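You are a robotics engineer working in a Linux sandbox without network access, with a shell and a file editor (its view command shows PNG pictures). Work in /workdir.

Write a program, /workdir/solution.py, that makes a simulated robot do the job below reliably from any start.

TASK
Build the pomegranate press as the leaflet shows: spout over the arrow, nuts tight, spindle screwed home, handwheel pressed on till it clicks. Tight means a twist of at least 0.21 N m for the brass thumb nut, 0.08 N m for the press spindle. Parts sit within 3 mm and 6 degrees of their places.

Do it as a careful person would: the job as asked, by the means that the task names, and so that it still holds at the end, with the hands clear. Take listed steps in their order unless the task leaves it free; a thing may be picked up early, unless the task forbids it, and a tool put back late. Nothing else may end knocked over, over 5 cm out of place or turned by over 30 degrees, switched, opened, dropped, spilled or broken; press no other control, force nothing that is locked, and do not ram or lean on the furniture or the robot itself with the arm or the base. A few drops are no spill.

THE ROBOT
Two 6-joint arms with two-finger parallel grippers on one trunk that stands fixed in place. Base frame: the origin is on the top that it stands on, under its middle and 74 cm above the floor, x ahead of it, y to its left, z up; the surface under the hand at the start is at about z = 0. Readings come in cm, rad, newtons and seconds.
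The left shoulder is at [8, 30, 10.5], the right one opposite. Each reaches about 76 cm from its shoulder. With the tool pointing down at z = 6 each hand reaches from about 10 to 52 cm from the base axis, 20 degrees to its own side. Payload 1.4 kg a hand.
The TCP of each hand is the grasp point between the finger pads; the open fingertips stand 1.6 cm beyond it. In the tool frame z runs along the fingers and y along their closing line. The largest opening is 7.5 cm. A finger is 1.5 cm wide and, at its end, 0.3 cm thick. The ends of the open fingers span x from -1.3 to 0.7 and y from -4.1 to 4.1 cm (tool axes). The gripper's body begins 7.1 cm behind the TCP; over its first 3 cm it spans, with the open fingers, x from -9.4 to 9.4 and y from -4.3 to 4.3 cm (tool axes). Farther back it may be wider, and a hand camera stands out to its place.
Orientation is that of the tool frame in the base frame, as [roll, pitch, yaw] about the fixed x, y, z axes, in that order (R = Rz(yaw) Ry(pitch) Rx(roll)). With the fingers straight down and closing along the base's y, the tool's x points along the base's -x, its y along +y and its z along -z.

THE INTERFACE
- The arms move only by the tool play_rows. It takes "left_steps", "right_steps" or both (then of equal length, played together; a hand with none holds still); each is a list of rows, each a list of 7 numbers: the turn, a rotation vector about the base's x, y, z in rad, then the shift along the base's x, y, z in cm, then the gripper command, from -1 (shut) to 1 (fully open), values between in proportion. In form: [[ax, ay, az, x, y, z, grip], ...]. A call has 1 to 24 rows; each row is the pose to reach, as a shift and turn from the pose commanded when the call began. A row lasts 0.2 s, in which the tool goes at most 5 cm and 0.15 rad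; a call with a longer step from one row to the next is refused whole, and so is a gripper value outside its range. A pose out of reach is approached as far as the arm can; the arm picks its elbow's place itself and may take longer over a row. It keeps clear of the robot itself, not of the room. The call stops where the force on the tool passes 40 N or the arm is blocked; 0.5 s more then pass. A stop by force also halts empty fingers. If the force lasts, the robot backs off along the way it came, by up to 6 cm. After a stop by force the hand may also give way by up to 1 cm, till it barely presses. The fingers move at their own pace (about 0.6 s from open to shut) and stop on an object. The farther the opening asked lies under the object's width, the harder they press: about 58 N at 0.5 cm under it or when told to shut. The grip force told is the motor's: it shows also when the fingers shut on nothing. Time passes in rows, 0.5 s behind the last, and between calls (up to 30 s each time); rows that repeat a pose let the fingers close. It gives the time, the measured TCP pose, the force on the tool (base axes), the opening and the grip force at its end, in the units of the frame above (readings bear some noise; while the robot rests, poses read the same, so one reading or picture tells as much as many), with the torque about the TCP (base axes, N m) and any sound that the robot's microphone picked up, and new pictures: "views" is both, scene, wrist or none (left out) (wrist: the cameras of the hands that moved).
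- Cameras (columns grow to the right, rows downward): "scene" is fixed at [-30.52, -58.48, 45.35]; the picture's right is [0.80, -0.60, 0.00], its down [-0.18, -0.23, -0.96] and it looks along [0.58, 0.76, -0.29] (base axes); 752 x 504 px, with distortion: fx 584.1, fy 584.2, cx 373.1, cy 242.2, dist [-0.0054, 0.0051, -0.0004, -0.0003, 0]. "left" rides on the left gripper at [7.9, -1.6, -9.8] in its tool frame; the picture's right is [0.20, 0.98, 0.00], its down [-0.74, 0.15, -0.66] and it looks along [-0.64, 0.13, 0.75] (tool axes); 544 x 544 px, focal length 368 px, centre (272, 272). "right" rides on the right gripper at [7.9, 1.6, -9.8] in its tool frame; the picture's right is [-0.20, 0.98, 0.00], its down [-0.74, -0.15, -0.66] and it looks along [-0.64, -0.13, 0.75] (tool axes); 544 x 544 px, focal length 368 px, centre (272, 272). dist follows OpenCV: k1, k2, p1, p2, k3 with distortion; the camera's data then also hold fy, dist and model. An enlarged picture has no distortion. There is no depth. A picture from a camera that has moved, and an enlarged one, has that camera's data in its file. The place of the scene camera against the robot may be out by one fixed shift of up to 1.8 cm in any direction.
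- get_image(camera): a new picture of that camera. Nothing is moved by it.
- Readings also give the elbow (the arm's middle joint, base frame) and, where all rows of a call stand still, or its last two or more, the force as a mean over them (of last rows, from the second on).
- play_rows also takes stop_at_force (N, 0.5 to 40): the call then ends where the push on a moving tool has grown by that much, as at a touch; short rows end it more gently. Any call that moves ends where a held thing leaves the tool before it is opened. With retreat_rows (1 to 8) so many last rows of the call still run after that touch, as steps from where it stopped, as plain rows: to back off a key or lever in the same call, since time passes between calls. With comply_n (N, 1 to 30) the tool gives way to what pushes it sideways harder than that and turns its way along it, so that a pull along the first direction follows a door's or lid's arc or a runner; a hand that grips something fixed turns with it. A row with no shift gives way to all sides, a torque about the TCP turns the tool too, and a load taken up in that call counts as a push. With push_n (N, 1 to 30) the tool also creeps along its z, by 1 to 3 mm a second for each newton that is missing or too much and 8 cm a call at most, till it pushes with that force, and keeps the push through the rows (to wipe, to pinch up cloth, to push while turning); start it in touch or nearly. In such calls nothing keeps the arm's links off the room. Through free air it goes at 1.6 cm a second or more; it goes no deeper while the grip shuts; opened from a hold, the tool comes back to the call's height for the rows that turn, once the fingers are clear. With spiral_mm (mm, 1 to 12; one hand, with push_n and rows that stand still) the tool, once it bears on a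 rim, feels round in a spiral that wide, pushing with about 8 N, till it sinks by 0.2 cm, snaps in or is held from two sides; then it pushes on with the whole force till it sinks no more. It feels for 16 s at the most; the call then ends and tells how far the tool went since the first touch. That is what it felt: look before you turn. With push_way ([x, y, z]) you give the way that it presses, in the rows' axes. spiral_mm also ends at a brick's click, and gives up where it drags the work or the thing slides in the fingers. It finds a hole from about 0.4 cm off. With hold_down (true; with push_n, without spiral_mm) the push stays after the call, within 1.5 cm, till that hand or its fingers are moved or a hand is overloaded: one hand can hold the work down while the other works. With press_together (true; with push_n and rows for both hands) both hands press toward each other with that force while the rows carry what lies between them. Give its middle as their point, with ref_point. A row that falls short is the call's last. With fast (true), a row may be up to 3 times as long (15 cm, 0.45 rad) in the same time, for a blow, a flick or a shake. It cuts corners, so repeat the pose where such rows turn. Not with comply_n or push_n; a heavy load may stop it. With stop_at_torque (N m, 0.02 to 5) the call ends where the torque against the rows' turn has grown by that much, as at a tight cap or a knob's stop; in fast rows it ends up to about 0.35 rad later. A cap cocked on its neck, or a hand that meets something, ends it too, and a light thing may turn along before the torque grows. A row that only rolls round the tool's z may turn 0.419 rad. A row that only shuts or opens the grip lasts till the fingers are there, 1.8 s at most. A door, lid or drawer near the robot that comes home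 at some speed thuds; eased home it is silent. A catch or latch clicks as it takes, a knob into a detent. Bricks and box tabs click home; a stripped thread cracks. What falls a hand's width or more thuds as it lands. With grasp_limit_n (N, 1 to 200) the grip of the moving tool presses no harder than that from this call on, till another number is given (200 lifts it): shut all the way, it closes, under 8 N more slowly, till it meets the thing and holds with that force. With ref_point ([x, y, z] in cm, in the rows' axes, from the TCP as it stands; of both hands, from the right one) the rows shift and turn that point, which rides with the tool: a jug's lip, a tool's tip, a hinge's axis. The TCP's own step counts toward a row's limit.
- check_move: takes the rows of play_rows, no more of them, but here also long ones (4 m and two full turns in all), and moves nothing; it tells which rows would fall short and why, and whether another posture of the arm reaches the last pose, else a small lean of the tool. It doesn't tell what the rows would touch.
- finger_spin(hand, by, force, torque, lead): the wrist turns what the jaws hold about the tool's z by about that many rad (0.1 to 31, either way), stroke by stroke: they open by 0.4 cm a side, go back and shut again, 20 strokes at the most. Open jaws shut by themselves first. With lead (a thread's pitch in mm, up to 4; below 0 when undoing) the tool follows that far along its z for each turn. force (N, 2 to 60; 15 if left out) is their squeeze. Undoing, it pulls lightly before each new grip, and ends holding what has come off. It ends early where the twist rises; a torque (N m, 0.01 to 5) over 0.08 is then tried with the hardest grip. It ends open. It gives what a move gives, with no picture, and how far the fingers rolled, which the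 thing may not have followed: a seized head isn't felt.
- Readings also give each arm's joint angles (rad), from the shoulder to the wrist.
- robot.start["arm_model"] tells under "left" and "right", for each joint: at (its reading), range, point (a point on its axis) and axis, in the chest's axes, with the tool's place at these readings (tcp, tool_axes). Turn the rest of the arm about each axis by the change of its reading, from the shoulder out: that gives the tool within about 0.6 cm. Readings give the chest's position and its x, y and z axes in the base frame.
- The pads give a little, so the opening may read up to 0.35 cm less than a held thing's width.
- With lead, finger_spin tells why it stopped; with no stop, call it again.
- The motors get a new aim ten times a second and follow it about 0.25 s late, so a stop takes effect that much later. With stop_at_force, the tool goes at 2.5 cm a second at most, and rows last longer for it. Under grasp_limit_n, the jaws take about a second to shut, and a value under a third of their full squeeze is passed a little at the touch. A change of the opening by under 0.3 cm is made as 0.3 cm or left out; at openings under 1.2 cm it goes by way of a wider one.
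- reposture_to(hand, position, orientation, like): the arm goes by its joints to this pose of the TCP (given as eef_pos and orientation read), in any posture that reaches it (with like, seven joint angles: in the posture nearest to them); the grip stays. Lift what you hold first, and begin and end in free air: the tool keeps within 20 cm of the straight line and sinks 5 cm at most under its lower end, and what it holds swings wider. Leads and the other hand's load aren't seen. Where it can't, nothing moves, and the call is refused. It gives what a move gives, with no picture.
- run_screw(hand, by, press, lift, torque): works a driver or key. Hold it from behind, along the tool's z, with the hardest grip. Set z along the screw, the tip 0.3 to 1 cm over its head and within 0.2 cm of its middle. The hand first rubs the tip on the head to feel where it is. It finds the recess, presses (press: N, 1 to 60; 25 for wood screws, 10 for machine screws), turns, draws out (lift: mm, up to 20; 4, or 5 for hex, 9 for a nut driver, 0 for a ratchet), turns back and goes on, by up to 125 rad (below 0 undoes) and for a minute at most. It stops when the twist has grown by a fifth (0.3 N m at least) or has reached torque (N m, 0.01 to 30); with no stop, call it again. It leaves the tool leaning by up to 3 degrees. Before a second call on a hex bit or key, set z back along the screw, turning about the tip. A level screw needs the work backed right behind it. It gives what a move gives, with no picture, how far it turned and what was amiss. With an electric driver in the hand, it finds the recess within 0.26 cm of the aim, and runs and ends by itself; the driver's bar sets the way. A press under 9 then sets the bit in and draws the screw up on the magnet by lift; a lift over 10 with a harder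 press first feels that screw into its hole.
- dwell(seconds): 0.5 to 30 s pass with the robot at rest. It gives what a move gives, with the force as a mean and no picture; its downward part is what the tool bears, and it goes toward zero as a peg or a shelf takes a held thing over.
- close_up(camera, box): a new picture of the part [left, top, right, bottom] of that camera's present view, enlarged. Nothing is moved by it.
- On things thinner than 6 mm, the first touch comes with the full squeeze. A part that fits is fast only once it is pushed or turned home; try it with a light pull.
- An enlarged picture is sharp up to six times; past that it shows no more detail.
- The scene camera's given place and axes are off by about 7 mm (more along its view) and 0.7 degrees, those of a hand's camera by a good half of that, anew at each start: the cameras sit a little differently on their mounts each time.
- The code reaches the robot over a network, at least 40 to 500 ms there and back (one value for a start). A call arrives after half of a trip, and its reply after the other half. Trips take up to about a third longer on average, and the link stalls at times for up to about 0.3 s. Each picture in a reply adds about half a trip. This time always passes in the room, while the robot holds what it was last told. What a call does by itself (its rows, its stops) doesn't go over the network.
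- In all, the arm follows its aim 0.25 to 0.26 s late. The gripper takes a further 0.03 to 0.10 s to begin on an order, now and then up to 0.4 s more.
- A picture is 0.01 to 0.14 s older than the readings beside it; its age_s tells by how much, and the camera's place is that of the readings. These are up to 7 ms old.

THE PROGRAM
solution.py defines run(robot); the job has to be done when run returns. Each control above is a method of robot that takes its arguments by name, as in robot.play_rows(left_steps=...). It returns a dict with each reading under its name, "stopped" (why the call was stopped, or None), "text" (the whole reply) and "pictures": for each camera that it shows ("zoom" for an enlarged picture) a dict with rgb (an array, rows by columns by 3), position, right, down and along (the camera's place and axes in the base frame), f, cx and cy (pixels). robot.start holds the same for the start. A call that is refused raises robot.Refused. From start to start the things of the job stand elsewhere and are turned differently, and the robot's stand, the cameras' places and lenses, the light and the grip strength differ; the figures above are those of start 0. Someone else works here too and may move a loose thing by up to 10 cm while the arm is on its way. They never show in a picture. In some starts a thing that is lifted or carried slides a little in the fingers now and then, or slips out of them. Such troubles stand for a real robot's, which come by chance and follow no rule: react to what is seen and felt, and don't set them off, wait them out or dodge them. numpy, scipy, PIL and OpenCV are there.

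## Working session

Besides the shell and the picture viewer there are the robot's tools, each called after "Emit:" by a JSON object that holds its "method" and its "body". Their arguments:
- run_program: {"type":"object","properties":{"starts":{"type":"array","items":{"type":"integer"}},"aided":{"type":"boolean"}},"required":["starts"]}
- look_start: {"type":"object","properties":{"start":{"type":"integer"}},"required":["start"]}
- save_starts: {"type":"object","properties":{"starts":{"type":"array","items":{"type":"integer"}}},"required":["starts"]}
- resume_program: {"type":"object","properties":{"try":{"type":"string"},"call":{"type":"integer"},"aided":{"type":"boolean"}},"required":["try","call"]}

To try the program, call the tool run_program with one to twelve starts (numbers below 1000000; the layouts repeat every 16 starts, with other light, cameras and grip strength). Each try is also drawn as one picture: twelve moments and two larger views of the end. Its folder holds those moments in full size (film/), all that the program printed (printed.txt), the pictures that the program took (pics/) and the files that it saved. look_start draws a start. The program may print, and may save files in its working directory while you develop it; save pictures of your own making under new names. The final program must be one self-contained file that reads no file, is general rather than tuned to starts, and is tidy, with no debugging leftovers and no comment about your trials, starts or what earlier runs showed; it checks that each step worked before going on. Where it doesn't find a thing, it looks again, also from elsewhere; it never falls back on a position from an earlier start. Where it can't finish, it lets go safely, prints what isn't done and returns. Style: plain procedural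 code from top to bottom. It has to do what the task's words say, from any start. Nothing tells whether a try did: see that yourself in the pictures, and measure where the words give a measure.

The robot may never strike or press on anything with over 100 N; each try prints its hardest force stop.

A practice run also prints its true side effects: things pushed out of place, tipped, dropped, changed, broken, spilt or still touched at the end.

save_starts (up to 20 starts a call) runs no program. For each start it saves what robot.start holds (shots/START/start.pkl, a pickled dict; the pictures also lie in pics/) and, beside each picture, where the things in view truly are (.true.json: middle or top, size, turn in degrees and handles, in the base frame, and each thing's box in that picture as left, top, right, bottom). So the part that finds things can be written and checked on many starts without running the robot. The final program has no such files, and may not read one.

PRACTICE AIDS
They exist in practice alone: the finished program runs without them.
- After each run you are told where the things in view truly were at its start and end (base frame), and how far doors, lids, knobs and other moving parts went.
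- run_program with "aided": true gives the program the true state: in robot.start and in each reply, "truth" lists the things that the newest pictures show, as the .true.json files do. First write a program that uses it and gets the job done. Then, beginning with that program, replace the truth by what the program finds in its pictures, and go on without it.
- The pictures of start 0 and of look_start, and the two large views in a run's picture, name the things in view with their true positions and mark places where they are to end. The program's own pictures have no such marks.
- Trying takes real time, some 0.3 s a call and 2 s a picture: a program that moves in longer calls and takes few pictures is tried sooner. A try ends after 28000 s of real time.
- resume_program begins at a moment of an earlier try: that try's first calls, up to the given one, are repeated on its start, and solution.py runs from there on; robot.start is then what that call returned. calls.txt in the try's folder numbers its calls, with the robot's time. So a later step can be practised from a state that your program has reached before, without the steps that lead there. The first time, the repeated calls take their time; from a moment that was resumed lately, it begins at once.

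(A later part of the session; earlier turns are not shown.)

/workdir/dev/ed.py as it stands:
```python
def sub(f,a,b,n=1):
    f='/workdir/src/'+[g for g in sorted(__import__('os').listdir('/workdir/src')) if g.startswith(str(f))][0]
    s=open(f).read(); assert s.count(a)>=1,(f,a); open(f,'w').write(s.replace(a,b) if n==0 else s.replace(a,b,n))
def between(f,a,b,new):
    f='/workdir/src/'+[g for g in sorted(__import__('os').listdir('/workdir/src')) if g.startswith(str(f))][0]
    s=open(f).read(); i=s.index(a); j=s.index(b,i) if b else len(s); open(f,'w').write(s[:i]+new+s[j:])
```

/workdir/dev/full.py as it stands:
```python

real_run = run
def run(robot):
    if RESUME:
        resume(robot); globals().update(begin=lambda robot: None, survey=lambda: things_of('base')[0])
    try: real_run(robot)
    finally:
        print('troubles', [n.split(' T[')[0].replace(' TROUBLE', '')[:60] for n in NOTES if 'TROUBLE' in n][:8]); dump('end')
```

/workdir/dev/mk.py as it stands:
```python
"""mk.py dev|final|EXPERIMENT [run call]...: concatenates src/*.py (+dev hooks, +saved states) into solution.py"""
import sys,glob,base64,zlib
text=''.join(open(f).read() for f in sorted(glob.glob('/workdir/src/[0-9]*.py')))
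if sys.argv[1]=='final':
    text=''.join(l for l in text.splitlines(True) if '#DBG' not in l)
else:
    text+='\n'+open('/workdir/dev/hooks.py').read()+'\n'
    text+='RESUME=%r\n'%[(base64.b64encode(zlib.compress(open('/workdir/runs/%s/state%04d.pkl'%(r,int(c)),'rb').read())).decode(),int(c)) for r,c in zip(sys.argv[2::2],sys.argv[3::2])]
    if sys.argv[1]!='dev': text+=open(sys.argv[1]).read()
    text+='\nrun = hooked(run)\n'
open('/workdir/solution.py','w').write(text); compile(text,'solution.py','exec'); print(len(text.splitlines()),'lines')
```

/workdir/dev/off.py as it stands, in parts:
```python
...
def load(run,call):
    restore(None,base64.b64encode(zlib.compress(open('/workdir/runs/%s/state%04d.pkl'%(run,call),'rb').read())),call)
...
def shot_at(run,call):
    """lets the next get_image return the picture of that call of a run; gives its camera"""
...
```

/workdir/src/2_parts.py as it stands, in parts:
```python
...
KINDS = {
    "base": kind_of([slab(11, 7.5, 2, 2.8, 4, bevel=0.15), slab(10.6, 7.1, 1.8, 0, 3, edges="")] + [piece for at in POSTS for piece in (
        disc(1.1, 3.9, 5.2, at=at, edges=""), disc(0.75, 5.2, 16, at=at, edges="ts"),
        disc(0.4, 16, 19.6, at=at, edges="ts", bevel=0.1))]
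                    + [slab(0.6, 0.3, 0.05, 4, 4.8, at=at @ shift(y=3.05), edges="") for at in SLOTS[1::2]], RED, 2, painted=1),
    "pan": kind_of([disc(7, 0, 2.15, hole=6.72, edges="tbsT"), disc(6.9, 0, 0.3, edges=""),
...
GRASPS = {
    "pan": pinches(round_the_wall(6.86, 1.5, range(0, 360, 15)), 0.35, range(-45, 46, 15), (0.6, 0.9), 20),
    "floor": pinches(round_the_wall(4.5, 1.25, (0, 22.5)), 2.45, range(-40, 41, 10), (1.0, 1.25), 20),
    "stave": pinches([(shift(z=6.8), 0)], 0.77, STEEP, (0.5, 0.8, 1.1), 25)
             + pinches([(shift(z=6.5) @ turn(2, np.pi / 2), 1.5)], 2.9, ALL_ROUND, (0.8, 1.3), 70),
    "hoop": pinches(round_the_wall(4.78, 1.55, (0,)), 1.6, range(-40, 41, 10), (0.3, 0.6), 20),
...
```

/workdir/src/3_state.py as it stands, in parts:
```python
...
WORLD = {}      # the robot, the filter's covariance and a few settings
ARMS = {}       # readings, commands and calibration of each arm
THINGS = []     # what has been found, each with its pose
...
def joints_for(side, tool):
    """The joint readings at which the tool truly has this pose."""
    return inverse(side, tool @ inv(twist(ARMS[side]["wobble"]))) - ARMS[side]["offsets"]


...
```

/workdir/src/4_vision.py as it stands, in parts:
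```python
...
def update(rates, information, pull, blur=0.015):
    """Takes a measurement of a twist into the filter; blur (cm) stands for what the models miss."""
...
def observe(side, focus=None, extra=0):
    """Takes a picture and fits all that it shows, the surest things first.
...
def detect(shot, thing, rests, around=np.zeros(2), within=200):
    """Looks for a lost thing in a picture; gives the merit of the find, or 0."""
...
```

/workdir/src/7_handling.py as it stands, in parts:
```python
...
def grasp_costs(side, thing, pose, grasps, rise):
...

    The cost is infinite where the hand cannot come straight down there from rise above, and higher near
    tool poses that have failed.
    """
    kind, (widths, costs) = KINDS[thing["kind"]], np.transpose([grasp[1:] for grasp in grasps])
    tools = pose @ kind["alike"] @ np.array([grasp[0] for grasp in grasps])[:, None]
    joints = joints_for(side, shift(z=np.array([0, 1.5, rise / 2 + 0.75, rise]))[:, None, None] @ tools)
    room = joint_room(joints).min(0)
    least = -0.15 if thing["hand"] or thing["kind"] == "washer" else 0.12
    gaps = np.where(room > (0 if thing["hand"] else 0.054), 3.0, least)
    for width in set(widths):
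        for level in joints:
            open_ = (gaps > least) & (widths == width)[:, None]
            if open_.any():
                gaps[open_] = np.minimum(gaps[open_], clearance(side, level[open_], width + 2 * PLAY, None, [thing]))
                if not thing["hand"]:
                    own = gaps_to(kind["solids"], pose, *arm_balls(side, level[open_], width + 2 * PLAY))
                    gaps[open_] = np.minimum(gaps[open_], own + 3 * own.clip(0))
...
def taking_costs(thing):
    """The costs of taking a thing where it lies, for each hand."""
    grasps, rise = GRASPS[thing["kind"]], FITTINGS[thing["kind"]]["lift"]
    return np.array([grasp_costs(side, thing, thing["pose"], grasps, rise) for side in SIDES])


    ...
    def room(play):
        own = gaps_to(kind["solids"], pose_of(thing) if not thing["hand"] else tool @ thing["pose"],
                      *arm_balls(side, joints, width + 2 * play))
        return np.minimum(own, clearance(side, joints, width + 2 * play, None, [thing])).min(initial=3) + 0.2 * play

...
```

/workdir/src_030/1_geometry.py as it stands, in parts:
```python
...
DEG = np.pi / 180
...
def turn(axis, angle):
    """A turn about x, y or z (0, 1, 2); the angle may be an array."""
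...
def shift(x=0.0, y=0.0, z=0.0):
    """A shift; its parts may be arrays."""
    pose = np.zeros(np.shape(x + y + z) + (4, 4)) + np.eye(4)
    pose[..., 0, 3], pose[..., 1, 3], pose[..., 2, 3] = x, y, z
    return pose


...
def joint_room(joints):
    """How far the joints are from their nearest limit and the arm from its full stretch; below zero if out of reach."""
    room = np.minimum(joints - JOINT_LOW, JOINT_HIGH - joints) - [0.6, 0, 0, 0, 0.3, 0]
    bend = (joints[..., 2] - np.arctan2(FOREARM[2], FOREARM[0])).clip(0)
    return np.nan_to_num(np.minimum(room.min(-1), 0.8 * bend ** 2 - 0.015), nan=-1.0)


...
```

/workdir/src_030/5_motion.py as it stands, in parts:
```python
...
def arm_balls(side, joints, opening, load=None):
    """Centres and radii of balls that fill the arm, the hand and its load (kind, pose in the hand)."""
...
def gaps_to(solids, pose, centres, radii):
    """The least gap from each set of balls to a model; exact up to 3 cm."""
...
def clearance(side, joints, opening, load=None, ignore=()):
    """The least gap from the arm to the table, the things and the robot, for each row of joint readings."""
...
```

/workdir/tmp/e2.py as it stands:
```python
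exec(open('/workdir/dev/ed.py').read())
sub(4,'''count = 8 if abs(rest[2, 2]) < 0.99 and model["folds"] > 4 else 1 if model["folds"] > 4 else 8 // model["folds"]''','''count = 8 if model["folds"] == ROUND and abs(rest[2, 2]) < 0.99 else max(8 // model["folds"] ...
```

```bash
cd /workdir; cat > tmp/n5.py <<'EOF'
exec(open('/workdir/dev/off.py').read())
run='030_start103'
load(run,774); nut=[t for t in THINGS if t['kind']=='nut' and not t['placed']][0]; nut.update(hand=None,lost=False,strayed=True); ARMS['left']['load']=None
for t in THINGS:
    if norm(t['pose'][:2,3]-[57,-6])<30 and not t['placed']: print(t['kind'],t['pose'][:3,3],t['lost'])
for yaw in range(0,360,30):
  out=[]
  for rest in KINDS['nut']['rests']:
    nut['pose']=shift(57.3,-6.6)@turn(2,yaw*DEG)@rest
    out.append(taking_costs(nut).min())
  print(yaw,np.array(out))
nut['pose']=shift(57.3,-6.6)@turn(2,314*DEG)@KINDS['nut']['rests'][3]
g=GRASPS['nut']; tools=nut['pose']@KINDS['nut']['alike']@np.array([x[0] for x in g])[:,None]
J=joints_for('right',tools); room=joint_room(J); ok=room>0.054; print(ok.sum(), np.nanmax(room))
gap=clearance('right',J[ok],2.76+.56,None,[nut]); own=gaps_to(KINDS['nut']['solids'],nut['pose'],*arm_balls('right',J[ok],3.32))
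i=np.argsort(-gap)[:8]; print(np.c_[gap[i],own[i],room[ok][i],tools[ok][i][:,:3,2]])
EOF
OMP_NUM_THREADS=1 python tmp/n5.py 2>&1 | tail -38 | cut -c1-200
```

```text
leaflet [51.09 19.44  0.05] False
housing [ 40.92 -23.94  -0.09] False
block [43.59 -9.05  0.01] False
nut [56.89 -7.08 -0.39] False
0 [1.44 1.52 3.04 1.26]
30 [1.44 3.06 3.04 2.83]
60 [1.44 2.76 3.04 2.32]
90 [1.44 2.77 3.04 2.32]
120 [1.44 2.73 3.04 2.63]
150 [1.44  inf 3.04  inf]
180 [1.44 2.76 3.04 2.4 ]
210 [1.44 2.91 3.04  inf]
240 [1.44 2.65 3.04 6.26]
270 [1.44 1.95 3.04 1.47]
300 [1.44 2.16 3.04 1.15]
330 [1.44  inf 3.04  inf]
278 1.2117078023966292
[[ 0.3   0.27  0.14  0.25  0.43 -0.87]
 [ 0.27  0.27  0.7   0.39  0.5  -0.78]
 [-0.    0.27  0.15  0.25  0.43 -0.87]
 [-0.01  0.27  0.06  0.19  0.53 -0.83]
 [-0.02  0.27  0.7   0.39  0.5  -0.78]
 [-0.04  0.27  0.64  0.34  0.57 -0.75]
 [-0.05  0.27  0.79  0.48  0.59 -0.65]
 [-0.23  0.27  0.06  0.15  0.63 -0.76]]
```

```bash
cd /workdir; cat > tmp/n5.py <<'EOF'
exec(open('/workdir/dev/off.py').read())
run='030_start103'
load(run,774); nut=[t for t in THINGS if t['kind']=='nut' and not t['placed']][0]; nut.update(hand=None,lost=False,strayed=True); ARMS['left']['load']=None
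for yaw in range(300,345,4):
    nut['pose']=shift(57.3,-6.6)@turn(2,yaw*DEG)@KINDS['nut']['rests'][3]
    print(yaw,taking_costs(nut).min((1,2)),end='; ')
print()
k=shot_at(run,799); nut['lost']=True; shot=observe(k); WORLD['decoys']=[]
print(detect(shot,nut,KINDS['nut']['rests'],np.array([57,-6.]),4)); print(nut['pose'], taking_costs(nut).min((1,2)))
g=GRASPS['nut']; tools=nut['pose']@KINDS['nut']['alike']@np.array([x[0] for x in g])[:,None]
for z in (0,1.5,3):
  J=joints_for('right',shift(z=z)@tools); room=joint_room(J)
  if z==0: ok=room>0.054
  gap=clearance('right',np.nan_to_num(J[ok]),2.76+.56,None,[nut]); own=gaps_to(KINDS['nut']['solids'],nut['pose'],*arm_balls('right',np.nan_to_num(J[ok]),3.32))
  if z==0: i=np.argsort(-gap)[:4]
  print(np.c_[gap[i],own[i],room[ok][i],tools[ok][i][:,:3,2],tools[ok][i][:,2,1]])
EOF
OMP_NUM_THREADS=1 python tmp/n5.py 2>&1 | tail -38 | cut -c1-400
```

```text
300 [ inf 1.15]; 304 [ inf 1.15]; 308 [ inf 1.15]; 312 [ inf 1.88]; 316 [inf inf]; 320 [inf inf]; 324 [inf inf]; 328 [inf inf]; 332 [inf inf]; 336 [inf inf]; 340 [ inf 1.62]; 344 [ inf 1.11]; 
0.9179603465796449
[[ 0.64  0.47 -0.61 58.08]
 [-0.76  0.29 -0.58 -5.9 ]
 [-0.09  0.83  0.55  0.79]
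 [ 0.    0.    0.    1.  ]] [inf inf]
[[ 0.17  0.27  0.06  0.21  0.46 -0.86  0.31]
 [ 0.14  0.27  0.63  0.36  0.51 -0.78  0.31]
 [ 0.11  0.27  0.85  0.49  0.55 -0.67  0.31]
 [ 0.1   0.27  0.72  0.41  0.44 -0.8   0.09]]
[[ 0.92 -0.11 -0.    0.21  0.46 -0.86  0.31]
 [ 0.97 -0.1   0.57  0.36  0.51 -0.78  0.31]
 [ 1.3  -0.08  0.85  0.49  0.55 -0.67  0.31]
 [ 0.1   0.17  0.67  0.41  0.44 -0.8   0.09]]
[[ 3.    3.   -1.    0.21  0.46 -0.86  0.31]
 [ 0.97  0.72  0.51  0.36  0.51 -0.78  0.31]
 [ 1.3   0.67  0.85  0.49  0.55 -0.67  0.31]
 [ 0.1   0.82  0.6   0.41  0.44 -0.8   0.09]]
```

```bash
cd /workdir; cat > tmp/e3.py <<'EOF'
exec(open('/workdir/dev/ed.py').read())
sub(7,'''thing["kind"] == "washer" else 0.12
''','''thing["kind"] == "washer" else 0.12 if rise > 1.5 else 0
''')
EOF
python tmp/e3.py; OMP_NUM_THREADS=1 python tmp/n5.py 2>&1 | head -7 | cut -c1-300; (OMP_NUM_THREADS=1 python tmp/s12.py 030_start106 > tmp/o1.txt 2>&1 &); OMP_NUM_THREADS=1 python tmp/s12.py 030_start104 > tmp/o2.txt 2>&1; sleep 20; grep -c plan tmp/o1.txt tmp/o2.txt; grep -v "^[0-9]*: plan\|turning" tmp/o1.txt tmp/o2.txt | cut -c1-200 | tail
```

```text
300 [ inf 1.15]; 304 [ inf 1.15]; 308 [ inf 1.15]; 312 [ inf 1.88]; 316 [ inf 6.39]; 320 [inf inf]; 324 [inf inf]; 328 [inf inf]; 332 [inf inf]; 336 [ inf 6.02]; 340 [ inf 1.62]; 344 [ inf 1.11]; 
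0.9179603465796449
[[ 0.64  0.47 -0.61 58.08]
 [-0.76  0.29 -0.58 -5.9 ]
 [-0.09  0.83  0.55  0.79]
 [ 0.    0.    0.    1.  ]] [ inf 5.86]
[[ 0.17  0.27  0.06  0.21  0.46 -0.86  0.31]
tmp/o1.txt:21
tmp/o2.txt:31
tmp/o2.txt:  File "all", line 1981, in press_down
tmp/o2.txt:KeyError: 'presses'
tmp/o2.txt:
tmp/o2.txt:98: route care 0.85
tmp/o2.txt:134: draw plan [  2.24   3.42 -20.19 -21.55  61.32  60.83] -0.09
tmp/o2.txt:138: draw [55.1  84.29  0.83] [-3.05 -1.53 -0.  ] [-0.88  1.33  0.5   0.37  1.2  -1.27] 
tmp/o2.txt:141: draw plan [  2.     5.64  -1.32 -24.3   50.43  71.06] 0.64
tmp/o2.txt:144: draw [52.81 82.42  1.06] [-3.88 -4.09 -0.  ] [-0.88  1.25  0.53  0.63  1.22 -1.54] 
tmp/o2.txt:568: TROUBLE the fingers have not got the spindle  
tmp/o2.txt:115.13479948043823 3748
```

```bash
cd /workdir; python dev/mk.py dev/full.py
```

```text
2326 lines
```

Emit:
{"method": "run_program", "body": {"starts": [112,113,114,115,116,118,119,121,122,123,127,138], "aided": true}}

```text
start 112: the program ran to its end; ended at 2590 s after 1186 calls; force stops 0; side effects: none; picture: runs/031_start112/film.png
truly, at the start (base frame, cm): juice pan middle [11.7, 54.2, 1.1], turned -34.0 degrees; basket floor middle [43.6, 48.6, 0.9], turned -101.0 degrees; oak stave middle [23.0, 10.9, 4.3], turned -101.0 degrees; oak stave middle [22.2, 6.4, 4.3], turned -101.0 degrees; oak stave middle [21.3, 2.0, 4.3], turned -101.0 degrees; oak stave middle [20.4, -2.4, 4.3], turned -101.0 degrees; oak stave middle [27.7, 9.9, 4.3], turned -101.0 degrees; oak stave middle [26.9, 5.5, 4.3], turned -101.0 degrees; oak stave middle [26.0, 1.1, 4.3], turned -101.0 degrees; oak stave middle [25.1, -3.3, 4.3], turned -101.0 degrees; basket hoop middle [39.8, 9.2, 0.9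], turned -86.0 degrees; pressing plunger middle [38.9, 62.1, 4.2], turned -79.0 degrees; crossbar middle [42.6, 28.2, 0.8], turned -90.0 degrees; washer middle [41.1, -3.0, 2.7], turned -90.0 degrees; washer middle [41.1, -7.0, 2.7], turned -90.0 degrees; brass thumb nut middle [14.5, 3.8, 1.0], turned -57.0 degrees
truly, at the end (base frame, cm): juice pan middle [28.7, 28.1, 5.1], turned -93.0 degrees; basket floor middle [29.9, 28.1, 5.3], turned 180.0 degrees; oak stave middle [25.5, 28.1, 8.5], turned -90.0 degrees; oak stave middle [29.9, 32.5, 8.5], turned 0.0 degrees; oak stave middle [26.8, 25.0, 8.6], turned -46.0 degrees; basket hoop middle [29.9, 28.1, 11.8], turned -82.0 degrees; pressing plunger middle [29.9, 28.1, 10.4], turned -137.0 degrees; crossbar middle [30.1, 27.9, 16.8], turned -90.0 degrees; washer middle [29.9, 18.8, 17.7], turned -81.0 degrees; brass thumb nut middle [30.0, 37.2, 18.9], turned 147.0 degrees; brass thumb nut middle [30.0, 18.8, 18.9], turned 166.0 degrees; press spindle middle [30.1, 27.9, 18.2], turned 155.0 degrees; handwheel middle [30.1, 27.9, 22.0], turned 60.0 degrees; press frame middle [30.0, 28.0, 9.8], turned -90.0 degrees; carbon brush middle [28.7, -37.9, 2.0], turned -90.0 degrees; carbon brush middle [28.7, -33.1, 2.0], turned -90.0 degrees
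The press is built.
troubles ['464: the arm was stopped on its way', '521: the bar is not where it was']
calls 1186 cpu 244

start 113: the program ran to its end; ended at 2155 s after 1169 calls; force stops 0; side effects: none; picture: runs/031_start113/film.png
truly, at the start (base frame, cm): juice pan middle [12.2, 46.5, 1.1], turned -4.0 degrees; basket floor middle [44.6, 48.5, 0.9], turned -86.0 degrees; oak stave middle [15.7, 9.0, 4.3], turned -96.0 degrees; oak stave middle [15.3, 4.5, 4.3], turned -96.0 degrees; oak stave middle [14.8, 0.1, 4.3], turned -96.0 degrees; oak stave middle [14.3, -4.4, 4.3], turned -96.0 degrees; oak stave middle [20.5, 8.5, 4.3], turned -96.0 degrees; oak stave middle [20.0, 4.0, 4.3], turned -96.0 degrees; oak stave middle [19.6, -0.4, 4.3], turned -96.0 degrees; oak stave middle [19.1, -4.9, 4.3], turned -96.0 degrees; basket hoop middle [44.2, 8.1, 0.9], turned -98.0 degrees; pressing plunger middle [32.2, 58.3, 4.2], turned -77.0 degrees; crossbar middle [44.2, 29.5, 0.8], turned -99.0 degrees; washer middle [37.1, -2.9, 2.7], turned -96.0 degrees; washer middle [36.7, -6.9, 2.7], turned -96.0 degrees; brass thumb nut middle [17.2, 15.7, 1.0], turned -51.0 degrees
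truly, at the end (base frame, cm): juice pan middle [28.9, 28.0, 5.1], turned -90.0 degrees; basket floor middle [30.1, 27.9, 5.3], turned 136.0 degrees; oak stave middle [25.7, 27.8, 8.6], turned -89.0 degrees; oak stave middle [33.2, 24.8, 8.6], turned 46.0 degrees; oak stave middle [26.9, 30.9, 8.5], turned 47.0 degrees; oak stave middle [30.1, 23.5, 8.6], turned 1.0 degrees; oak stave middle [34.5, 27.9, 8.6], turned -89.0 degrees; oak stave middle [33.1, 31.0, 8.6], turned -44.0 degrees; oak stave middle [30.0, 32.3, 8.5], turned 1.0 degrees; oak stave middle [27.0, 24.7, 8.6], turned -45.0 degrees; basket hoop middle [30.0, 27.9, 11.8], turned 112.0 degrees; pressing plunger middle [30.1, 27.8, 10.4], turned -137.0 degrees; crossbar middle [30.1, 28.1, 16.8], turned -90.0 degrees; washer middle [30.1, 37.2, 17.7], turned -53.0 degrees; washer middle [30.0, 18.8, 17.7], turned -60.0 degrees; brass thumb nut middle [30.0, 37.2, 18.9], turned -58.0 degrees
The press is built.
troubles ['99: the arm was stopped on its way', '1141: the wheel has not clicked  ']
calls 1169 cpu 290

start 114: the program ran to its end; ended at 1015 s after 637 calls; force stops 1, the hardest at 46 N; side effects: pr drainer is still touched; picture: runs/031_start114/film.png
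truly, at the start (base frame, cm): juice pan middle [26.1, 33.3, 1.1], turned -59.0 degrees; basket floor middle [44.3, 29.0, 0.9], turned -93.0 degrees; oak stave middle [16.1, -12.5, 4.3], turned -86.0 degrees; oak stave middle [16.5, -17.0, 4.3], turned -86.0 degrees; oak stave middle [16.8, -21.5, 4.3], turned -86.0 degrees; oak stave middle [17.2, -26.0, 4.3], turned -86.0 degrees; oak stave middle [20.9, -12.2, 4.3], turned -86.0 degrees; oak stave middle [21.3, -16.6, 4.3], turned -86.0 degrees; oak stave middle [21.6, -21.1, 4.3], turned -86.0 degrees; oak stave middle [22.0, -25.6, 4.3], turned -86.0 degrees; basket hoop middle [38.3, -12.9, 0.9], turned -93.0 degrees; pressing plunger middle [43.8, 42.3, 4.2], turned -161.0 degrees; crossbar middle [46.6, 10.3, 0.8], turned 93.0 degrees; washer middle [44.0, -24.1, 2.7], turned -83.0 degrees; washer middle [44.5, -28.1, 2.7], turned -83.0 degrees; brass thumb nut middle [47.7, -17.4, 1.0], turned -179.0 degrees
truly, at the end (base frame, cm): juice pan middle [28.8, 8.1, 5.1], turned -90.0 degrees; basket floor middle [30.0, 8.1, 5.3], turned -178.0 degrees; oak stave middle [34.4, 8.3, 8.6], turned -88.0 degrees; oak stave middle [26.8, 11.2, 8.5], turned -133.0 degrees; oak stave middle [27.0, 4.9, 8.6], turned -43.0 degrees; oak stave middle [33.2, 5.1, 8.5], turned -133.0 degrees; oak stave middle [25.6, 8.0, 8.6], turned -88.0 degrees; oak stave middle [33.0, 11.3, 8.6], turned -43.0 degrees; basket hoop middle [30.0, 8.1, 11.8], turned -60.0 degrees; pressing plunger middle [29.9, 8.3, 10.4], turned 125.0 degrees; crossbar middle [30.0, 8.0, 16.8], turned 90.0 degrees; washer middle [28.9, -23.2, 0.2], turned -110.0 degrees; washer middle [44.5, -28.1, 2.7], turned -83.0 degrees; brass thumb nut middle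 [47.7, -17.4, 1.0], turned -179.0 degrees; brass thumb nut middle [43.6, -1.6, 1.0], turned 67.0 degrees; press spindle middle [21.8, -32.2, 1.2], turned 121.0 degrees
Stopped, as there is no room to put the washer down. Not done: 2 x washer, 2 x nut, 1 x spindle, 1 x wheel.
The right hand is not clear yet: there is no room to put the washer down
The right hand is not clear yet: there is no room to put the washer down
The right hand is not clear yet: the arm finds no free way
The right hand is not clear yet: the arm finds no free way
troubles ['597: the washer does not go into its place', '617: the arm was stopped on its way', '619: there is no room to put the washer down', '621: there is no room to put the washer down', '623: there is no room to put the washer down', '625: there is no room to put the washer down', '627: there is no room to put the washer down', '629: there is no room to put the washer down']
calls 637 cpu 186

start 115: the program ran to its end; ended at 2316 s after 1218 calls; force stops 1, the hardest at 44 N; side effects: none; picture: runs/031_start115/film.png
truly, at the start (base frame, cm): juice pan middle [27.6, 52.3, 1.1], turned -110.0 degrees; basket floor middle [45.0, 48.5, 0.9], turned -90.0 degrees; oak stave middle [17.4, 12.1, 4.3], turned -110.0 degrees; oak stave middle [15.8, 7.9, 4.3], turned -110.0 degrees; oak stave middle [14.3, 3.6, 4.3], turned -110.0 degrees; oak stave middle [12.7, -0.6, 4.3], turned -110.0 degrees; oak stave middle [21.9, 10.4, 4.3], turned -110.0 degrees; oak stave middle [20.3, 6.2, 4.3], turned -110.0 degrees; oak stave middle [18.8, 2.0, 4.3], turned -110.0 degrees; oak stave middle [17.3, -2.2, 4.3], turned -110.0 degrees; basket hoop middle [33.8, 8.0, 0.9], turned -83.0 degrees; pressing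 plunger middle [45.9, 61.8, 4.2], turned -114.0 degrees; crossbar middle [46.8, 28.4, 0.8], turned -95.0 degrees; washer middle [41.1, -3.0, 2.7], turned -90.0 degrees; washer middle [41.1, -7.0, 2.7], turned -90.0 degrees; brass thumb nut middle [30.8, -12.5, 1.0], turned -115.0 degrees
truly, at the end (base frame, cm): juice pan middle [28.6, 27.9, 5.1], turned -89.0 degrees; oak stave middle [29.7, 23.6, 8.6], turned 0.0 degrees; basket hoop middle [29.7, 28.0, 11.8], turned -22.0 degrees; pressing plunger middle [29.9, 28.0, 10.4], turned -159.0 degrees; crossbar middle [30.0, 27.9, 16.8], turned -90.0 degrees; washer middle [29.8, 37.2, 17.7], turned -47.0 degrees; washer middle [29.9, 18.8, 17.7], turned -91.0 degrees; brass thumb nut middle [29.8, 37.1, 18.9], turned -79.0 degrees; brass thumb nut middle [29.9, 18.7, 18.9], turned 43.0 degrees; press spindle middle [30.0, 27.9, 18.2], turned -157.0 degrees; handwheel middle [30.0, 27.9, 22.0], turned -25.0 degrees; carbon brush middle [28.7, -37.9, 2.0], turned -90.0 degrees; press frame middle [29.9, 27.9, 9.8], turned -90.0 degrees; carbon brush middle [28.7, -33.1, 2.0], turned -90.0 degrees; rubber mount middle [22.5, -37.6, 0.7], turned -90.0 degrees; brush stand middle [28.7, -35.5, 1.0], turned -90.0 degrees
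The press is built.
troubles []
calls 1218 cpu 233

start 116: the program ran to its end; ended at 2593 s after 1326 calls; force stops 0; side effects: none; picture: runs/031_start116/film.png
truly, at the start (base frame, cm): juice pan middle [21.3, 49.5, 1.1], turned -80.0 degrees; basket floor middle [43.8, 47.6, 0.9], turned -102.0 degrees; oak stave middle [20.6, 8.5, 4.3], turned -111.0 degrees; oak stave middle [19.0, 4.3, 4.3], turned -111.0 degrees; oak stave middle [17.4, 0.1, 4.3], turned -111.0 degrees; oak stave middle [15.7, -4.1, 4.3], turned -111.0 degrees; oak stave middle [25.1, 6.8, 4.3], turned -111.0 degrees; oak stave middle [23.5, 2.6, 4.3], turned -111.0 degrees; oak stave middle [21.8, -1.6, 4.3], turned -111.0 degrees; oak stave middle [20.2, -5.8, 4.3], turned -111.0 degrees; basket hoop middle [39.3, 9.6, 0.9], turned -90.0 degrees; pressing plunger middle [39.1, 61.3, 4.2], turned -105.0 degrees; crossbar middle [42.3, 27.8, 0.8], turned -85.0 degrees; washer middle [38.5, -3.0, 2.7], turned -79.0 degrees; washer middle [39.3, -6.9, 2.7], turned -79.0 degrees; brass thumb nut middle [59.1, 1.3, 1.0], turned -140.0 degrees
truly, at the end (base frame, cm): juice pan middle [28.8, 28.0, 5.1], turned -90.0 degrees; basket floor middle [30.0, 27.9, 5.3], turned 134.0 degrees; oak stave middle [25.6, 28.0, 8.6], turned -91.0 degrees; oak stave middle [33.1, 24.8, 8.6], turned 45.0 degrees; oak stave middle [26.9, 31.1, 8.5], turned 45.0 degrees; oak stave middle [30.1, 32.3, 8.5], turned -1.0 degrees; oak stave middle [33.2, 31.0, 8.5], turned -46.0 degrees; oak stave middle [26.9, 24.8, 8.6], turned -45.0 degrees; oak stave middle [30.0, 23.5, 8.6], turned -1.0 degrees; basket hoop middle [30.0, 27.9, 11.8], turned -78.0 degrees; pressing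 plunger middle [30.0, 27.9, 10.4], turned -151.0 degrees; crossbar middle [30.1, 27.9, 16.8], turned -90.0 degrees; washer middle [30.1, 37.2, 17.7], turned -54.0 degrees; washer middle [29.9, 18.8, 17.7], turned -75.0 degrees; brass thumb nut middle [30.0, 18.8, 18.9], turned -122.0 degrees; brass thumb nut middle [30.0, 37.2, 18.9], turned 72.0 degrees
The press is built.
troubles []
calls 1326 cpu 308

start 118: the program ran to its end; ended at 2317 s after 1190 calls; force stops 0; side effects: none; picture: runs/031_start118/film.png
truly, at the start (base frame, cm): juice pan middle [19.8, 50.5, 1.1], turned -84.0 degrees; basket floor middle [43.1, 48.8, 0.9], turned -72.0 degrees; oak stave middle [14.9, 11.3, 4.3], turned -82.0 degrees; oak stave middle [15.6, 6.9, 4.3], turned -82.0 degrees; oak stave middle [16.2, 2.4, 4.3], turned -82.0 degrees; oak stave middle [16.9, -2.0, 4.3], turned -82.0 degrees; oak stave middle [19.7, 12.0, 4.3], turned -82.0 degrees; oak stave middle [20.3, 7.6, 4.3], turned -82.0 degrees; oak stave middle [21.0, 3.1, 4.3], turned -82.0 degrees; oak stave middle [21.6, -1.4, 4.3], turned -82.0 degrees; basket hoop middle [43.0, 7.9, 0.9], turned -82.0 degrees; pressing plunger middle [34.7, 62.2, 4.2], turned -82.0 degrees; crossbar middle [43.3, 28.1, 0.8], turned -80.0 degrees; washer middle [40.5, -5.2, 2.7], turned -89.0 degrees; washer middle [40.5, -9.2, 2.7], turned -89.0 degrees; brass thumb nut middle [41.6, 5.6, 1.0], turned 89.0 degrees
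truly, at the end (base frame, cm): juice pan middle [28.8, 28.1, 5.1], turned -91.0 degrees; basket floor middle [30.0, 28.1, 5.3], turned 180.0 degrees; oak stave middle [25.6, 28.1, 8.5], turned -90.0 degrees; oak stave middle [26.9, 25.0, 8.6], turned -46.0 degrees; basket hoop middle [30.0, 28.1, 11.8], turned -4.0 degrees; pressing plunger middle [30.1, 28.2, 10.4], turned -128.0 degrees; crossbar middle [30.1, 28.0, 16.8], turned 90.0 degrees; washer middle [30.0, 37.2, 17.7], turned -55.0 degrees; brass thumb nut middle [30.0, 37.2, 18.9], turned 105.0 degrees; brass thumb nut middle [30.0, 18.8, 18.9], turned 123.0 degrees; press spindle middle [30.1, 28.0, 18.1], turned 153.0 degrees; handwheel middle [30.1, 28.0, 22.0], turned 90.0 degrees; carbon brush middle [28.7, -37.9, 2.0], turned -90.0 degrees; carbon brush middle [28.7, -33.1, 2.0], turned -90.0 degrees; press frame middle [30.0, 28.0, 9.8], turned -90.0 degrees; rubber mount middle [22.5, -37.6, 0.7], turned -90.0 degrees
The press is built.
troubles ['609: the nut is not where it was', '1160: the wheel has not clicked  ']
calls 1190 cpu 238

start 119: the program ran to its end; ended at 2185 s after 1177 calls; force stops 0; side effects: none; picture: runs/031_start119/film.png
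truly, at the start (base frame, cm): juice pan middle [14.0, 50.9, 1.1], turned 61.0 degrees; basket floor middle [41.0, 50.1, 0.9], turned 90.0 degrees; oak stave middle [23.5, 12.0, 4.3], turned -91.0 degrees; oak stave middle [23.4, 7.5, 4.3], turned -91.0 degrees; oak stave middle [23.3, 3.0, 4.3], turned -91.0 degrees; oak stave middle [23.2, -1.5, 4.3], turned -91.0 degrees; oak stave middle [28.3, 11.9, 4.3], turned -91.0 degrees; oak stave middle [28.2, 7.4, 4.3], turned -91.0 degrees; oak stave middle [28.1, 2.9, 4.3], turned -91.0 degrees; oak stave middle [28.0, -1.6, 4.3], turned -91.0 degrees; basket hoop middle [38.6, 8.2, 0.9], turned -96.0 degrees; pressing plunger middle [38.5, 62.4, 4.2], turned -79.0 degrees; crossbar middle [44.3, 29.5, 0.8], turned 82.0 degrees; washer middle [45.5, -6.5, 2.7], turned -96.0 degrees; washer middle [45.1, -10.5, 2.7], turned -96.0 degrees; brass thumb nut middle [17.6, -5.4, 1.0], turned -141.0 degrees
truly, at the end (base frame, cm): juice pan middle [29.2, 27.8, 5.1], turned -93.0 degrees; basket floor middle [30.4, 27.7, 5.3], turned -48.0 degrees; oak stave middle [33.3, 24.4, 8.5], turned 42.0 degrees; oak stave middle [33.7, 30.7, 8.6], turned -48.0 degrees; basket hoop middle [30.4, 27.8, 11.8], turned -70.0 degrees; pressing plunger middle [30.5, 27.8, 10.4], turned -128.0 degrees; crossbar middle [30.5, 27.5, 16.8], turned -93.0 degrees; washer middle [31.0, 36.8, 17.7], turned -56.0 degrees; washer middle [29.9, 18.4, 17.7], turned -102.0 degrees; brass thumb nut middle [30.9, 36.8, 18.9], turned 73.0 degrees; brass thumb nut middle [29.9, 18.4, 18.9], turned 27.0 degrees; press spindle middle [30.5, 27.5, 18.2], turned -113.0 degrees; handwheel middle [30.5, 27.5, 22.0], turned 163.0 degrees; carbon brush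 middle [28.7, -37.9, 2.0], turned -90.0 degrees; carbon brush middle [28.7, -33.1, 2.0], turned -90.0 degrees; press frame middle [30.4, 27.6, 9.8], turned -93.0 degrees
The press is built.
troubles []
calls 1177 cpu 246

start 121: the program ran to its end; ended at 2419 s after 1310 calls; force stops 0; side effects: none; picture: runs/031_start121/film.png
truly, at the start (base frame, cm): juice pan middle [23.0, 33.1, 1.1], turned -96.0 degrees; basket floor middle [42.6, 29.3, 0.9], turned -103.0 degrees; oak stave middle [19.1, -10.4, 4.3], turned -89.0 degrees; oak stave middle [19.1, -14.9, 4.3], turned -89.0 degrees; oak stave middle [19.2, -19.4, 4.3], turned -89.0 degrees; oak stave middle [19.2, -23.9, 4.3], turned -89.0 degrees; oak stave middle [23.9, -10.3, 4.3], turned -89.0 degrees; oak stave middle [23.9, -14.8, 4.3], turned -89.0 degrees; oak stave middle [24.0, -19.3, 4.3], turned -89.0 degrees; oak stave middle [24.0, -23.8, 4.3], turned -89.0 degrees; basket hoop middle [38.1, -12.6, 0.9], turned -5.0 degrees; pressing plunger middle [37.4, 43.2, 4.2], turned -89.0 degrees; crossbar middle [44.2, 9.0, 0.8], turned -100.0 degrees; washer middle [42.2, -23.1, 2.7], turned -94.0 degrees; washer middle [41.9, -27.1, 2.7], turned -94.0 degrees; brass thumb nut middle [39.8, 4.6, 1.3], turned -91.0 degrees
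truly, at the end (base frame, cm): juice pan middle [28.8, 8.1, 5.1], turned -89.0 degrees; basket floor middle [30.0, 8.1, 5.3], turned 178.0 degrees; oak stave middle [26.8, 5.1, 8.6], turned -47.0 degrees; oak stave middle [30.1, 12.5, 8.5], turned -2.0 degrees; basket hoop middle [30.0, 8.1, 11.8], turned 20.0 degrees; pressing plunger middle [29.9, 8.1, 10.4], turned 178.0 degrees; crossbar middle [30.0, 7.9, 16.8], turned -90.0 degrees; washer middle [30.0, -1.1, 17.7], turned -45.0 degrees; brass thumb nut middle [30.0, -1.2, 18.9], turned 101.0 degrees; brass thumb nut middle [30.0, 17.2, 18.9], turned -74.0 degrees; press spindle middle [30.0, 7.9, 18.1], turned 85.0 degrees; handwheel middle [30.0, 7.9, 22.0], turned -109.0 degrees; capacitor middle [28.7, -46.5, 1.6], turned -90.0 degrees; rubber mount middle [22.5, -42.0, 0.7], turned -90.0 degrees; shaft seal middle [28.7, -40.5, 0.5], turned -90.0 degrees; rubber mount middle [22.5, -47.2, 0.7], turned -90.0 degrees
The press is built.
troubles ['1083: the spindle is not where it was  ']
calls 1310 cpu 284

start 122: the program ran to its end; ended at 2928 s after 1445 calls; force stops 0; side effects: none; picture: runs/031_start122/film.png
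truly, at the start (base frame, cm): juice pan middle [24.1, 29.4, 1.1], turned -4.0 degrees; basket floor middle [43.0, 28.2, 0.9], turned -101.0 degrees; oak stave middle [21.7, -8.8, 4.3], turned -89.0 degrees; oak stave middle [21.8, -13.3, 4.3], turned -89.0 degrees; oak stave middle [21.8, -17.8, 4.3], turned -89.0 degrees; oak stave middle [21.9, -22.3, 4.3], turned -89.0 degrees; oak stave middle [26.5, -8.8, 4.3], turned -89.0 degrees; oak stave middle [26.6, -13.3, 4.3], turned -89.0 degrees; oak stave middle [26.6, -17.8, 4.3], turned -89.0 degrees; oak stave middle [26.7, -22.3, 4.3], turned -89.0 degrees; basket hoop middle [43.8, -12.3, 0.9], turned 175.0 degrees; pressing plunger middle [41.8, 46.0, 4.2], turned -131.0 degrees; crossbar middle [44.0, 8.8, 0.8], turned -76.0 degrees; washer middle [44.3, -25.4, 2.7], turned -72.0 degrees; washer middle [45.6, -29.2, 2.7], turned -72.0 degrees; brass thumb nut middle [12.9, -14.4, 1.0], turned -107.0 degrees
truly, at the end (base frame, cm): juice pan middle [28.8, 7.8, 5.1], turned -87.0 degrees; basket floor middle [29.9, 7.9, 5.3], turned 180.0 degrees; oak stave middle [33.0, 4.8, 8.6], turned -135.0 degrees; oak stave middle [29.9, 12.3, 8.5], turned 0.0 degrees; oak stave middle [29.9, 3.5, 8.6], turned 0.0 degrees; oak stave middle [26.8, 11.0, 8.5], turned -135.0 degrees; oak stave middle [25.5, 7.9, 8.5], turned -90.0 degrees; oak stave middle [26.8, 4.8, 8.5], turned -45.0 degrees; basket hoop middle [29.8, 7.9, 11.8], turned -154.0 degrees; pressing plunger middle [29.8, 7.9, 10.4], turned 137.0 degrees; crossbar middle [29.9, 8.0, 16.8], turned -90.0 degrees; washer middle [29.9, 17.2, 17.7], turned -54.0 degrees; washer middle [30.0, -1.3, 17.7], turned -17.0 degrees; brass thumb nut middle [30.0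, 17.2, 18.9], turned 27.0 degrees; brass thumb nut middle [30.0, -1.2, 18.9], turned -29.0 degrees; press spindle middle [29.9, 8.0, 18.2], turned 174.0 degrees
The press is built.
troubles ['96: the floor is not where it was', '677: the washer does not go into its place', '802: the arm was stopped on its way', '1020: the arm was stopped on its way', '1419: the wheel has not clicked  ']
calls 1444 cpu 276

start 123: the program ran to its end; ended at 2950 s after 1614 calls; force stops 0; side effects: none; picture: runs/031_start123/film.png
truly, at the start (base frame, cm): juice pan middle [16.6, 48.3, 1.1], turned -87.0 degrees; basket floor middle [45.0, 49.9, 0.9], turned -87.0 degrees; oak stave middle [21.0, 7.6, 4.3], turned -79.0 degrees; oak stave middle [21.8, 3.1, 4.3], turned -79.0 degrees; oak stave middle [22.6, -1.3, 4.3], turned -79.0 degrees; oak stave middle [23.4, -5.7, 4.3], turned -79.0 degrees; oak stave middle [25.7, 8.4, 4.3], turned -79.0 degrees; oak stave middle [26.5, 4.0, 4.3], turned -79.0 degrees; oak stave middle [27.3, -0.4, 4.3], turned -79.0 degrees; oak stave middle [28.1, -4.8, 4.3], turned -79.0 degrees; basket hoop middle [37.4, 9.0, 0.9], turned -90.0 degrees; pressing plunger middle [40.6, 62.4, 4.2], turned -83.0 degrees; crossbar middle [45.0, 29.0, 0.8], turned -79.0 degrees; washer middle [44.2, -4.2, 2.7], turned -103.0 degrees; washer middle [43.3, -8.1, 2.7], turned -103.0 degrees; brass thumb nut middle [48.4, 9.4, 1.0], turned -95.0 degrees
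truly, at the end (base frame, cm): juice pan middle [28.8, 28.0, 5.1], turned -91.0 degrees; basket floor middle [30.1, 27.9, 5.3], turned 0.0 degrees; oak stave middle [27.0, 31.0, 8.6], turned 45.0 degrees; oak stave middle [27.0, 24.8, 8.6], turned -46.0 degrees; oak stave middle [25.7, 28.0, 8.6], turned -91.0 degrees; oak stave middle [30.1, 32.3, 8.6], turned 0.0 degrees; basket hoop middle [30.1, 27.9, 11.8], turned -61.0 degrees; pressing plunger middle [30.1, 28.0, 10.4], turned -129.0 degrees; crossbar middle [30.1, 28.1, 16.8], turned 90.0 degrees; washer middle [30.0, 37.1, 17.7], turned -41.0 degrees; washer middle [29.9, 18.8, 17.7], turned 173.0 degrees; brass thumb nut middle [29.9, 18.8, 18.9], turned -107.0 degrees; brass thumb nut middle [30.0, 37.2, 18.9], turned -77.0 degrees; press spindle middle [30.1, 28.1, 18.2], turned 150.0 degrees; handwheel middle [30.1, 28.1, 22.0], turned 144.0 degrees; carbon brush middle [28.7, -37.9, 2.0], turned -90.0 degrees
The press is built.
troubles ['318: the stave is not where it was', '345: the fingers have not got the stave', '402: the stave is not where it was', '1047: the nut does not get tight', '1299: the nut does not get tight']
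calls 1614 cpu 286

start 127: the program ran to its end; ended at 2108 s after 1122 calls; force stops 0; side effects: none; picture: runs/031_start127/film.png
truly, at the start (base frame, cm): juice pan middle [11.4, 51.0, 1.1], turned -109.0 degrees; basket floor middle [38.8, 46.8, 0.9], turned -89.0 degrees; oak stave middle [23.2, 8.6, 4.3], turned -100.0 degrees; oak stave middle [22.4, 4.2, 4.3], turned -100.0 degrees; oak stave middle [21.6, -0.3, 4.3], turned -100.0 degrees; oak stave middle [20.8, -4.7, 4.3], turned -100.0 degrees; oak stave middle [27.9, 7.8, 4.3], turned -100.0 degrees; oak stave middle [27.1, 3.3, 4.3], turned -100.0 degrees; oak stave middle [26.3, -1.1, 4.3], turned -100.0 degrees; oak stave middle [25.5, -5.5, 4.3], turned -100.0 degrees; basket hoop middle [40.0, 8.0, 0.9], turned -88.0 degrees; pressing plunger middle [30.7, 60.2, 4.2], turned -51.0 degrees; crossbar middle [44.4, 27.6, 0.8], turned 77.0 degrees; washer middle [42.3, -4.4, 2.7], turned -71.0 degrees; brass thumb nut middle [46.9, 15.0, 1.0], turned 103.0 degrees; brass thumb nut middle [13.5, 2.7, 1.0], turned 98.0 degrees
truly, at the end (base frame, cm): juice pan middle [28.8, 28.0, 5.1], turned -91.0 degrees; basket floor middle [30.0, 28.0, 5.3], turned -134.0 degrees; oak stave middle [33.2, 25.0, 8.6], turned 46.0 degrees; oak stave middle [26.9, 31.1, 8.5], turned 46.0 degrees; oak stave middle [30.0, 32.4, 8.6], turned 2.0 degrees; oak stave middle [25.6, 28.0, 8.5], turned -88.0 degrees; oak stave middle [33.1, 31.2, 8.6], turned -44.0 degrees; oak stave middle [27.0, 24.9, 8.5], turned -44.0 degrees; oak stave middle [30.2, 23.7, 8.6], turned 1.0 degrees; basket hoop middle [30.1, 28.1, 11.8], turned -84.0 degrees; pressing plunger middle [30.0, 28.1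, 10.4], turned -108.0 degrees; crossbar middle [30.1, 28.1, 16.8], turned 90.0 degrees; washer middle [30.0, 37.3, 17.7], turned -53.0 degrees; washer middle [30.0, 18.7, 17.7], turned -165.0 degrees; brass thumb nut middle [30.0, 18.8, 18.9], turned 108.0 degrees; brass thumb nut middle [30.0, 37.2, 18.9], turned -159.0 degrees
The press is built.
troubles []
calls 1122 cpu 234

start 138: the program ran to its end; ended at 3469 s after 1558 calls; force stops 4, the hardest at 48 N; side effects: pr frame was pushed out of place; picture: runs/031_start138/film.png
truly, at the start (base frame, cm): juice pan middle [24.1, 29.4, 1.1], turned -4.0 degrees; basket floor middle [43.0, 28.2, 0.9], turned -101.0 degrees; oak stave middle [21.7, -8.8, 4.3], turned -89.0 degrees; oak stave middle [21.8, -13.3, 4.3], turned -89.0 degrees; oak stave middle [21.8, -17.8, 4.3], turned -89.0 degrees; oak stave middle [21.9, -22.3, 4.3], turned -89.0 degrees; oak stave middle [26.6, -17.8, 4.3], turned -89.0 degrees; oak stave middle [26.7, -22.3, 4.3], turned -89.0 degrees; basket hoop middle [43.8, -12.3, 0.9], turned 175.0 degrees; pressing plunger middle [41.8, 46.0, 4.2], turned -131.0 degrees; crossbar middle [44.0, 8.8, 0.8], turned -76.0 degrees; washer middle [44.3, -25.4, 2.7], turned -72.0 degrees; washer middle [45.6, -29.2, 2.7], turned -72.0 degrees; brass thumb nut middle [12.9, -14.4, 1.0], turned -107.0 degrees; brass thumb nut middle [15.7, -23.0, 1.0], turned 57.0 degrees; handwheel middle [60.7, 37.1, 1.2], turned -61.0 degrees
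truly, at the end (base frame, cm): juice pan middle [28.3, -8.9, 5.1], turned -73.0 degrees; basket floor middle [29.3, -8.5, 5.3], turned -160.0 degrees; oak stave middle [33.3, -7.1, 8.6], turned -70.0 degrees; oak stave middle [33.2, -10.4, 8.6], turned -115.0 degrees; oak stave middle [30.8, -12.6, 8.6], turned 20.0 degrees; oak stave middle [31.1, -4.6, 8.6], turned -25.0 degrees; oak stave middle [25.2, -6.6, 8.6], turned -115.0 degrees; oak stave middle [27.8, -4.4, 8.6], turned 20.0 degrees; oak stave middle [25.2, -10.0, 8.6], turned -70.0 degrees; oak stave middle [27.5, -12.5, 8.6], turned -25.0 degrees; basket hoop middle [29.0, -8.6, 11.8], turned -149.0 degrees; pressing plunger middle [29.2, -8.6, 10.4], turned 156.0 degrees; crossbar middle [29.6, -8.5, 16.8], turned -72.0 degrees; washer middle [26.7, 0.2, 17.7], turned -36.0 degrees; brass thumb nut middle [26.8, 0.3, 18.9], turned -23.0 degrees; brass thumb nut middle [32.3, -17.3, 18.9], turned 46.0 degrees
Stopped, as the arm was stopped on its way. Not done: 1 x spindle, 1 x wheel.
troubles ['536: the plunger does not sit in its place', '579: the plunger does not sit in its place', '718: the bar does not go into its place', '1006: the nut is not where it was', '1311: the spindle is not to be seen between the fingers  ', '1344: the spindle is not to be seen between the fingers  ', '1427: the spindle is not to be found  ', '1517: the spindle is not to be found  ']
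calls 1558 cpu 977
```

```bash
cd /workdir; cat tmp/N; tmp/N 031_start114 555 640 190 | cut -c1-190
```

```text
#!/bin/bash
grep -vE "settle|fits|DUMP|SAYS stop|SAYS every|guard every" /workdir/runs/$1/notes.txt | awk -F: -v a=$2 -v b=$3 '$1>=a && $1<=b' | cut -c1-${4:-180}
557: line up [ 0.43  0.17 -0.04] [-0.01  0.07 -0.16] T[29.9, 8.1, 20.5] y90.0 t0
558: sink 0.10 [-0.06  0.06  0.15] [-0.08  0.07  0.04] T[29.9, 8.1, 19.6] y90.0 t0 F[3.1, -0.1, -0.3] M[-0.04, 0.06, -0.02] w3.38
559: sink 0.30 [-0.41  0.17 -0.  ] [-0.1  -0.19  0.11] T[30.0, 8.0, 16.8] y90.0 t1 F[3.2, -1.6, 1.2] M[0.03, 0.06, 0.08] w3.38
560: sink 0 [-0.37  0.17 -0.03] [-0.07 -0.15  0.02] T[30.0, 8.0, 16.8] y90.0 t0 F[3.2, -1.2, -2.0] M[-0.01, 0.02, 0.05] w3.38
563: RESULT bar [ 1.03 -0.05 -0.41] [0.01 0.   0.07] T[30.0, 8.0, 16.8] y90.0 t0 
563: plan washer 1 5.29 0.97 grasp [ 0.   -0.7   0.   -0.83  0.    1.19] False
575: before grip [ 0.   -0.    0.   -0.05 -0.07  0.01]
578: in hand [-0.   -0.01  0.   -0.12 -0.   -0.03] 2.12
584: line up [0.05 0.06 0.  ] [ 0.02  0.16 -0.09] T[29.9, 17.5, 21.0] y-12.0 t1
589: line up [-0.09  0.44  0.  ] [-0.11  0.13 -0.07] T[29.9, 17.4, 19.7] y-12.0 t1
594: line up [-0.14  0.01 -0.  ] [ 0.03 -0.02 -0.04] T[30.1, 17.4, 19.7] y-12.0 t1
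595: sink 0.10 [-0.01 -1.6   0.  ] [ 0.22 -0.06  0.95] T[30.2, 17.6, 19.8] y-12.0 t1 F[2.3, 5.6, 5.4] M[-0.13, 0.0, -0.04] w2.12
596: STOP play_rows stopped in row 2 (right hand): it sank and bears again, or is held from two sides; the commanded pose is now the measured one
596: SAYS the right tool went since the first touch [0.54, 1.14, -1.39]
597: spiral [ 0.2  -9.17 -0.  ] [1.61 0.02 0.18] T[30.8, 18.8, 18.5] y-10.0 t5 F[-1.1, -2.8, -1.5] M[0.07, -0.06, -0.01] w2.12
597: TROUBLE the washer does not go into its place T[30.8, 18.8, 18.5] y-10.0 t5 
606: line up [-0.17 -0.06  0.  ] [-0.42  0.03  0.57] T[30.4, -20.0, 2.8] y-99.0 t1
611: line up [0.86 1.81 0.  ] [-0.31  0.24  0.13] T[30.5, -19.8, 2.4] y-98.0 t1
616: line up [0.17 2.02 0.  ] [-0.31  0.21  0.15] T[30.5, -19.8, 2.5] y-98.0 t1
617: STOP play_rows stopped in row 4 (right hand): the force on the tool passed its limit at 46 N (the readings are from after the stop); the commanded pose is now the measured one
617: TROUBLE the arm was stopped on its way T[30.0, -19.9, 2.2] y-97.0 t3 
619: TROUBLE there is no room to put the washer down T[29.7, -20.4, 2.7] y-99.0 t3 
621: TROUBLE there is no room to put the washer down T[29.6, -21.1, 3.5] y-101.0 t3 
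623: TROUBLE there is no room to put the washer down T[29.6, -21.7, 4.2] y-104.0 t6 
625: TROUBLE there is no room to put the washer down T[29.5, -22.1, 4.7] y-105.0 t7 
627: TROUBLE there is no room to put the washer down T[29.3, -22.3, 5.1] y-106.0 t9 
629: TROUBLE there is no room to put the washer down T[29.1, -22.6, 5.5] y-108.0 t10 
634: STOP play_rows stopped in row 1 (right hand): the force on the tool changed by as much as was asked; the commanded pose now lies on the row's line, as far along as the tool got
```

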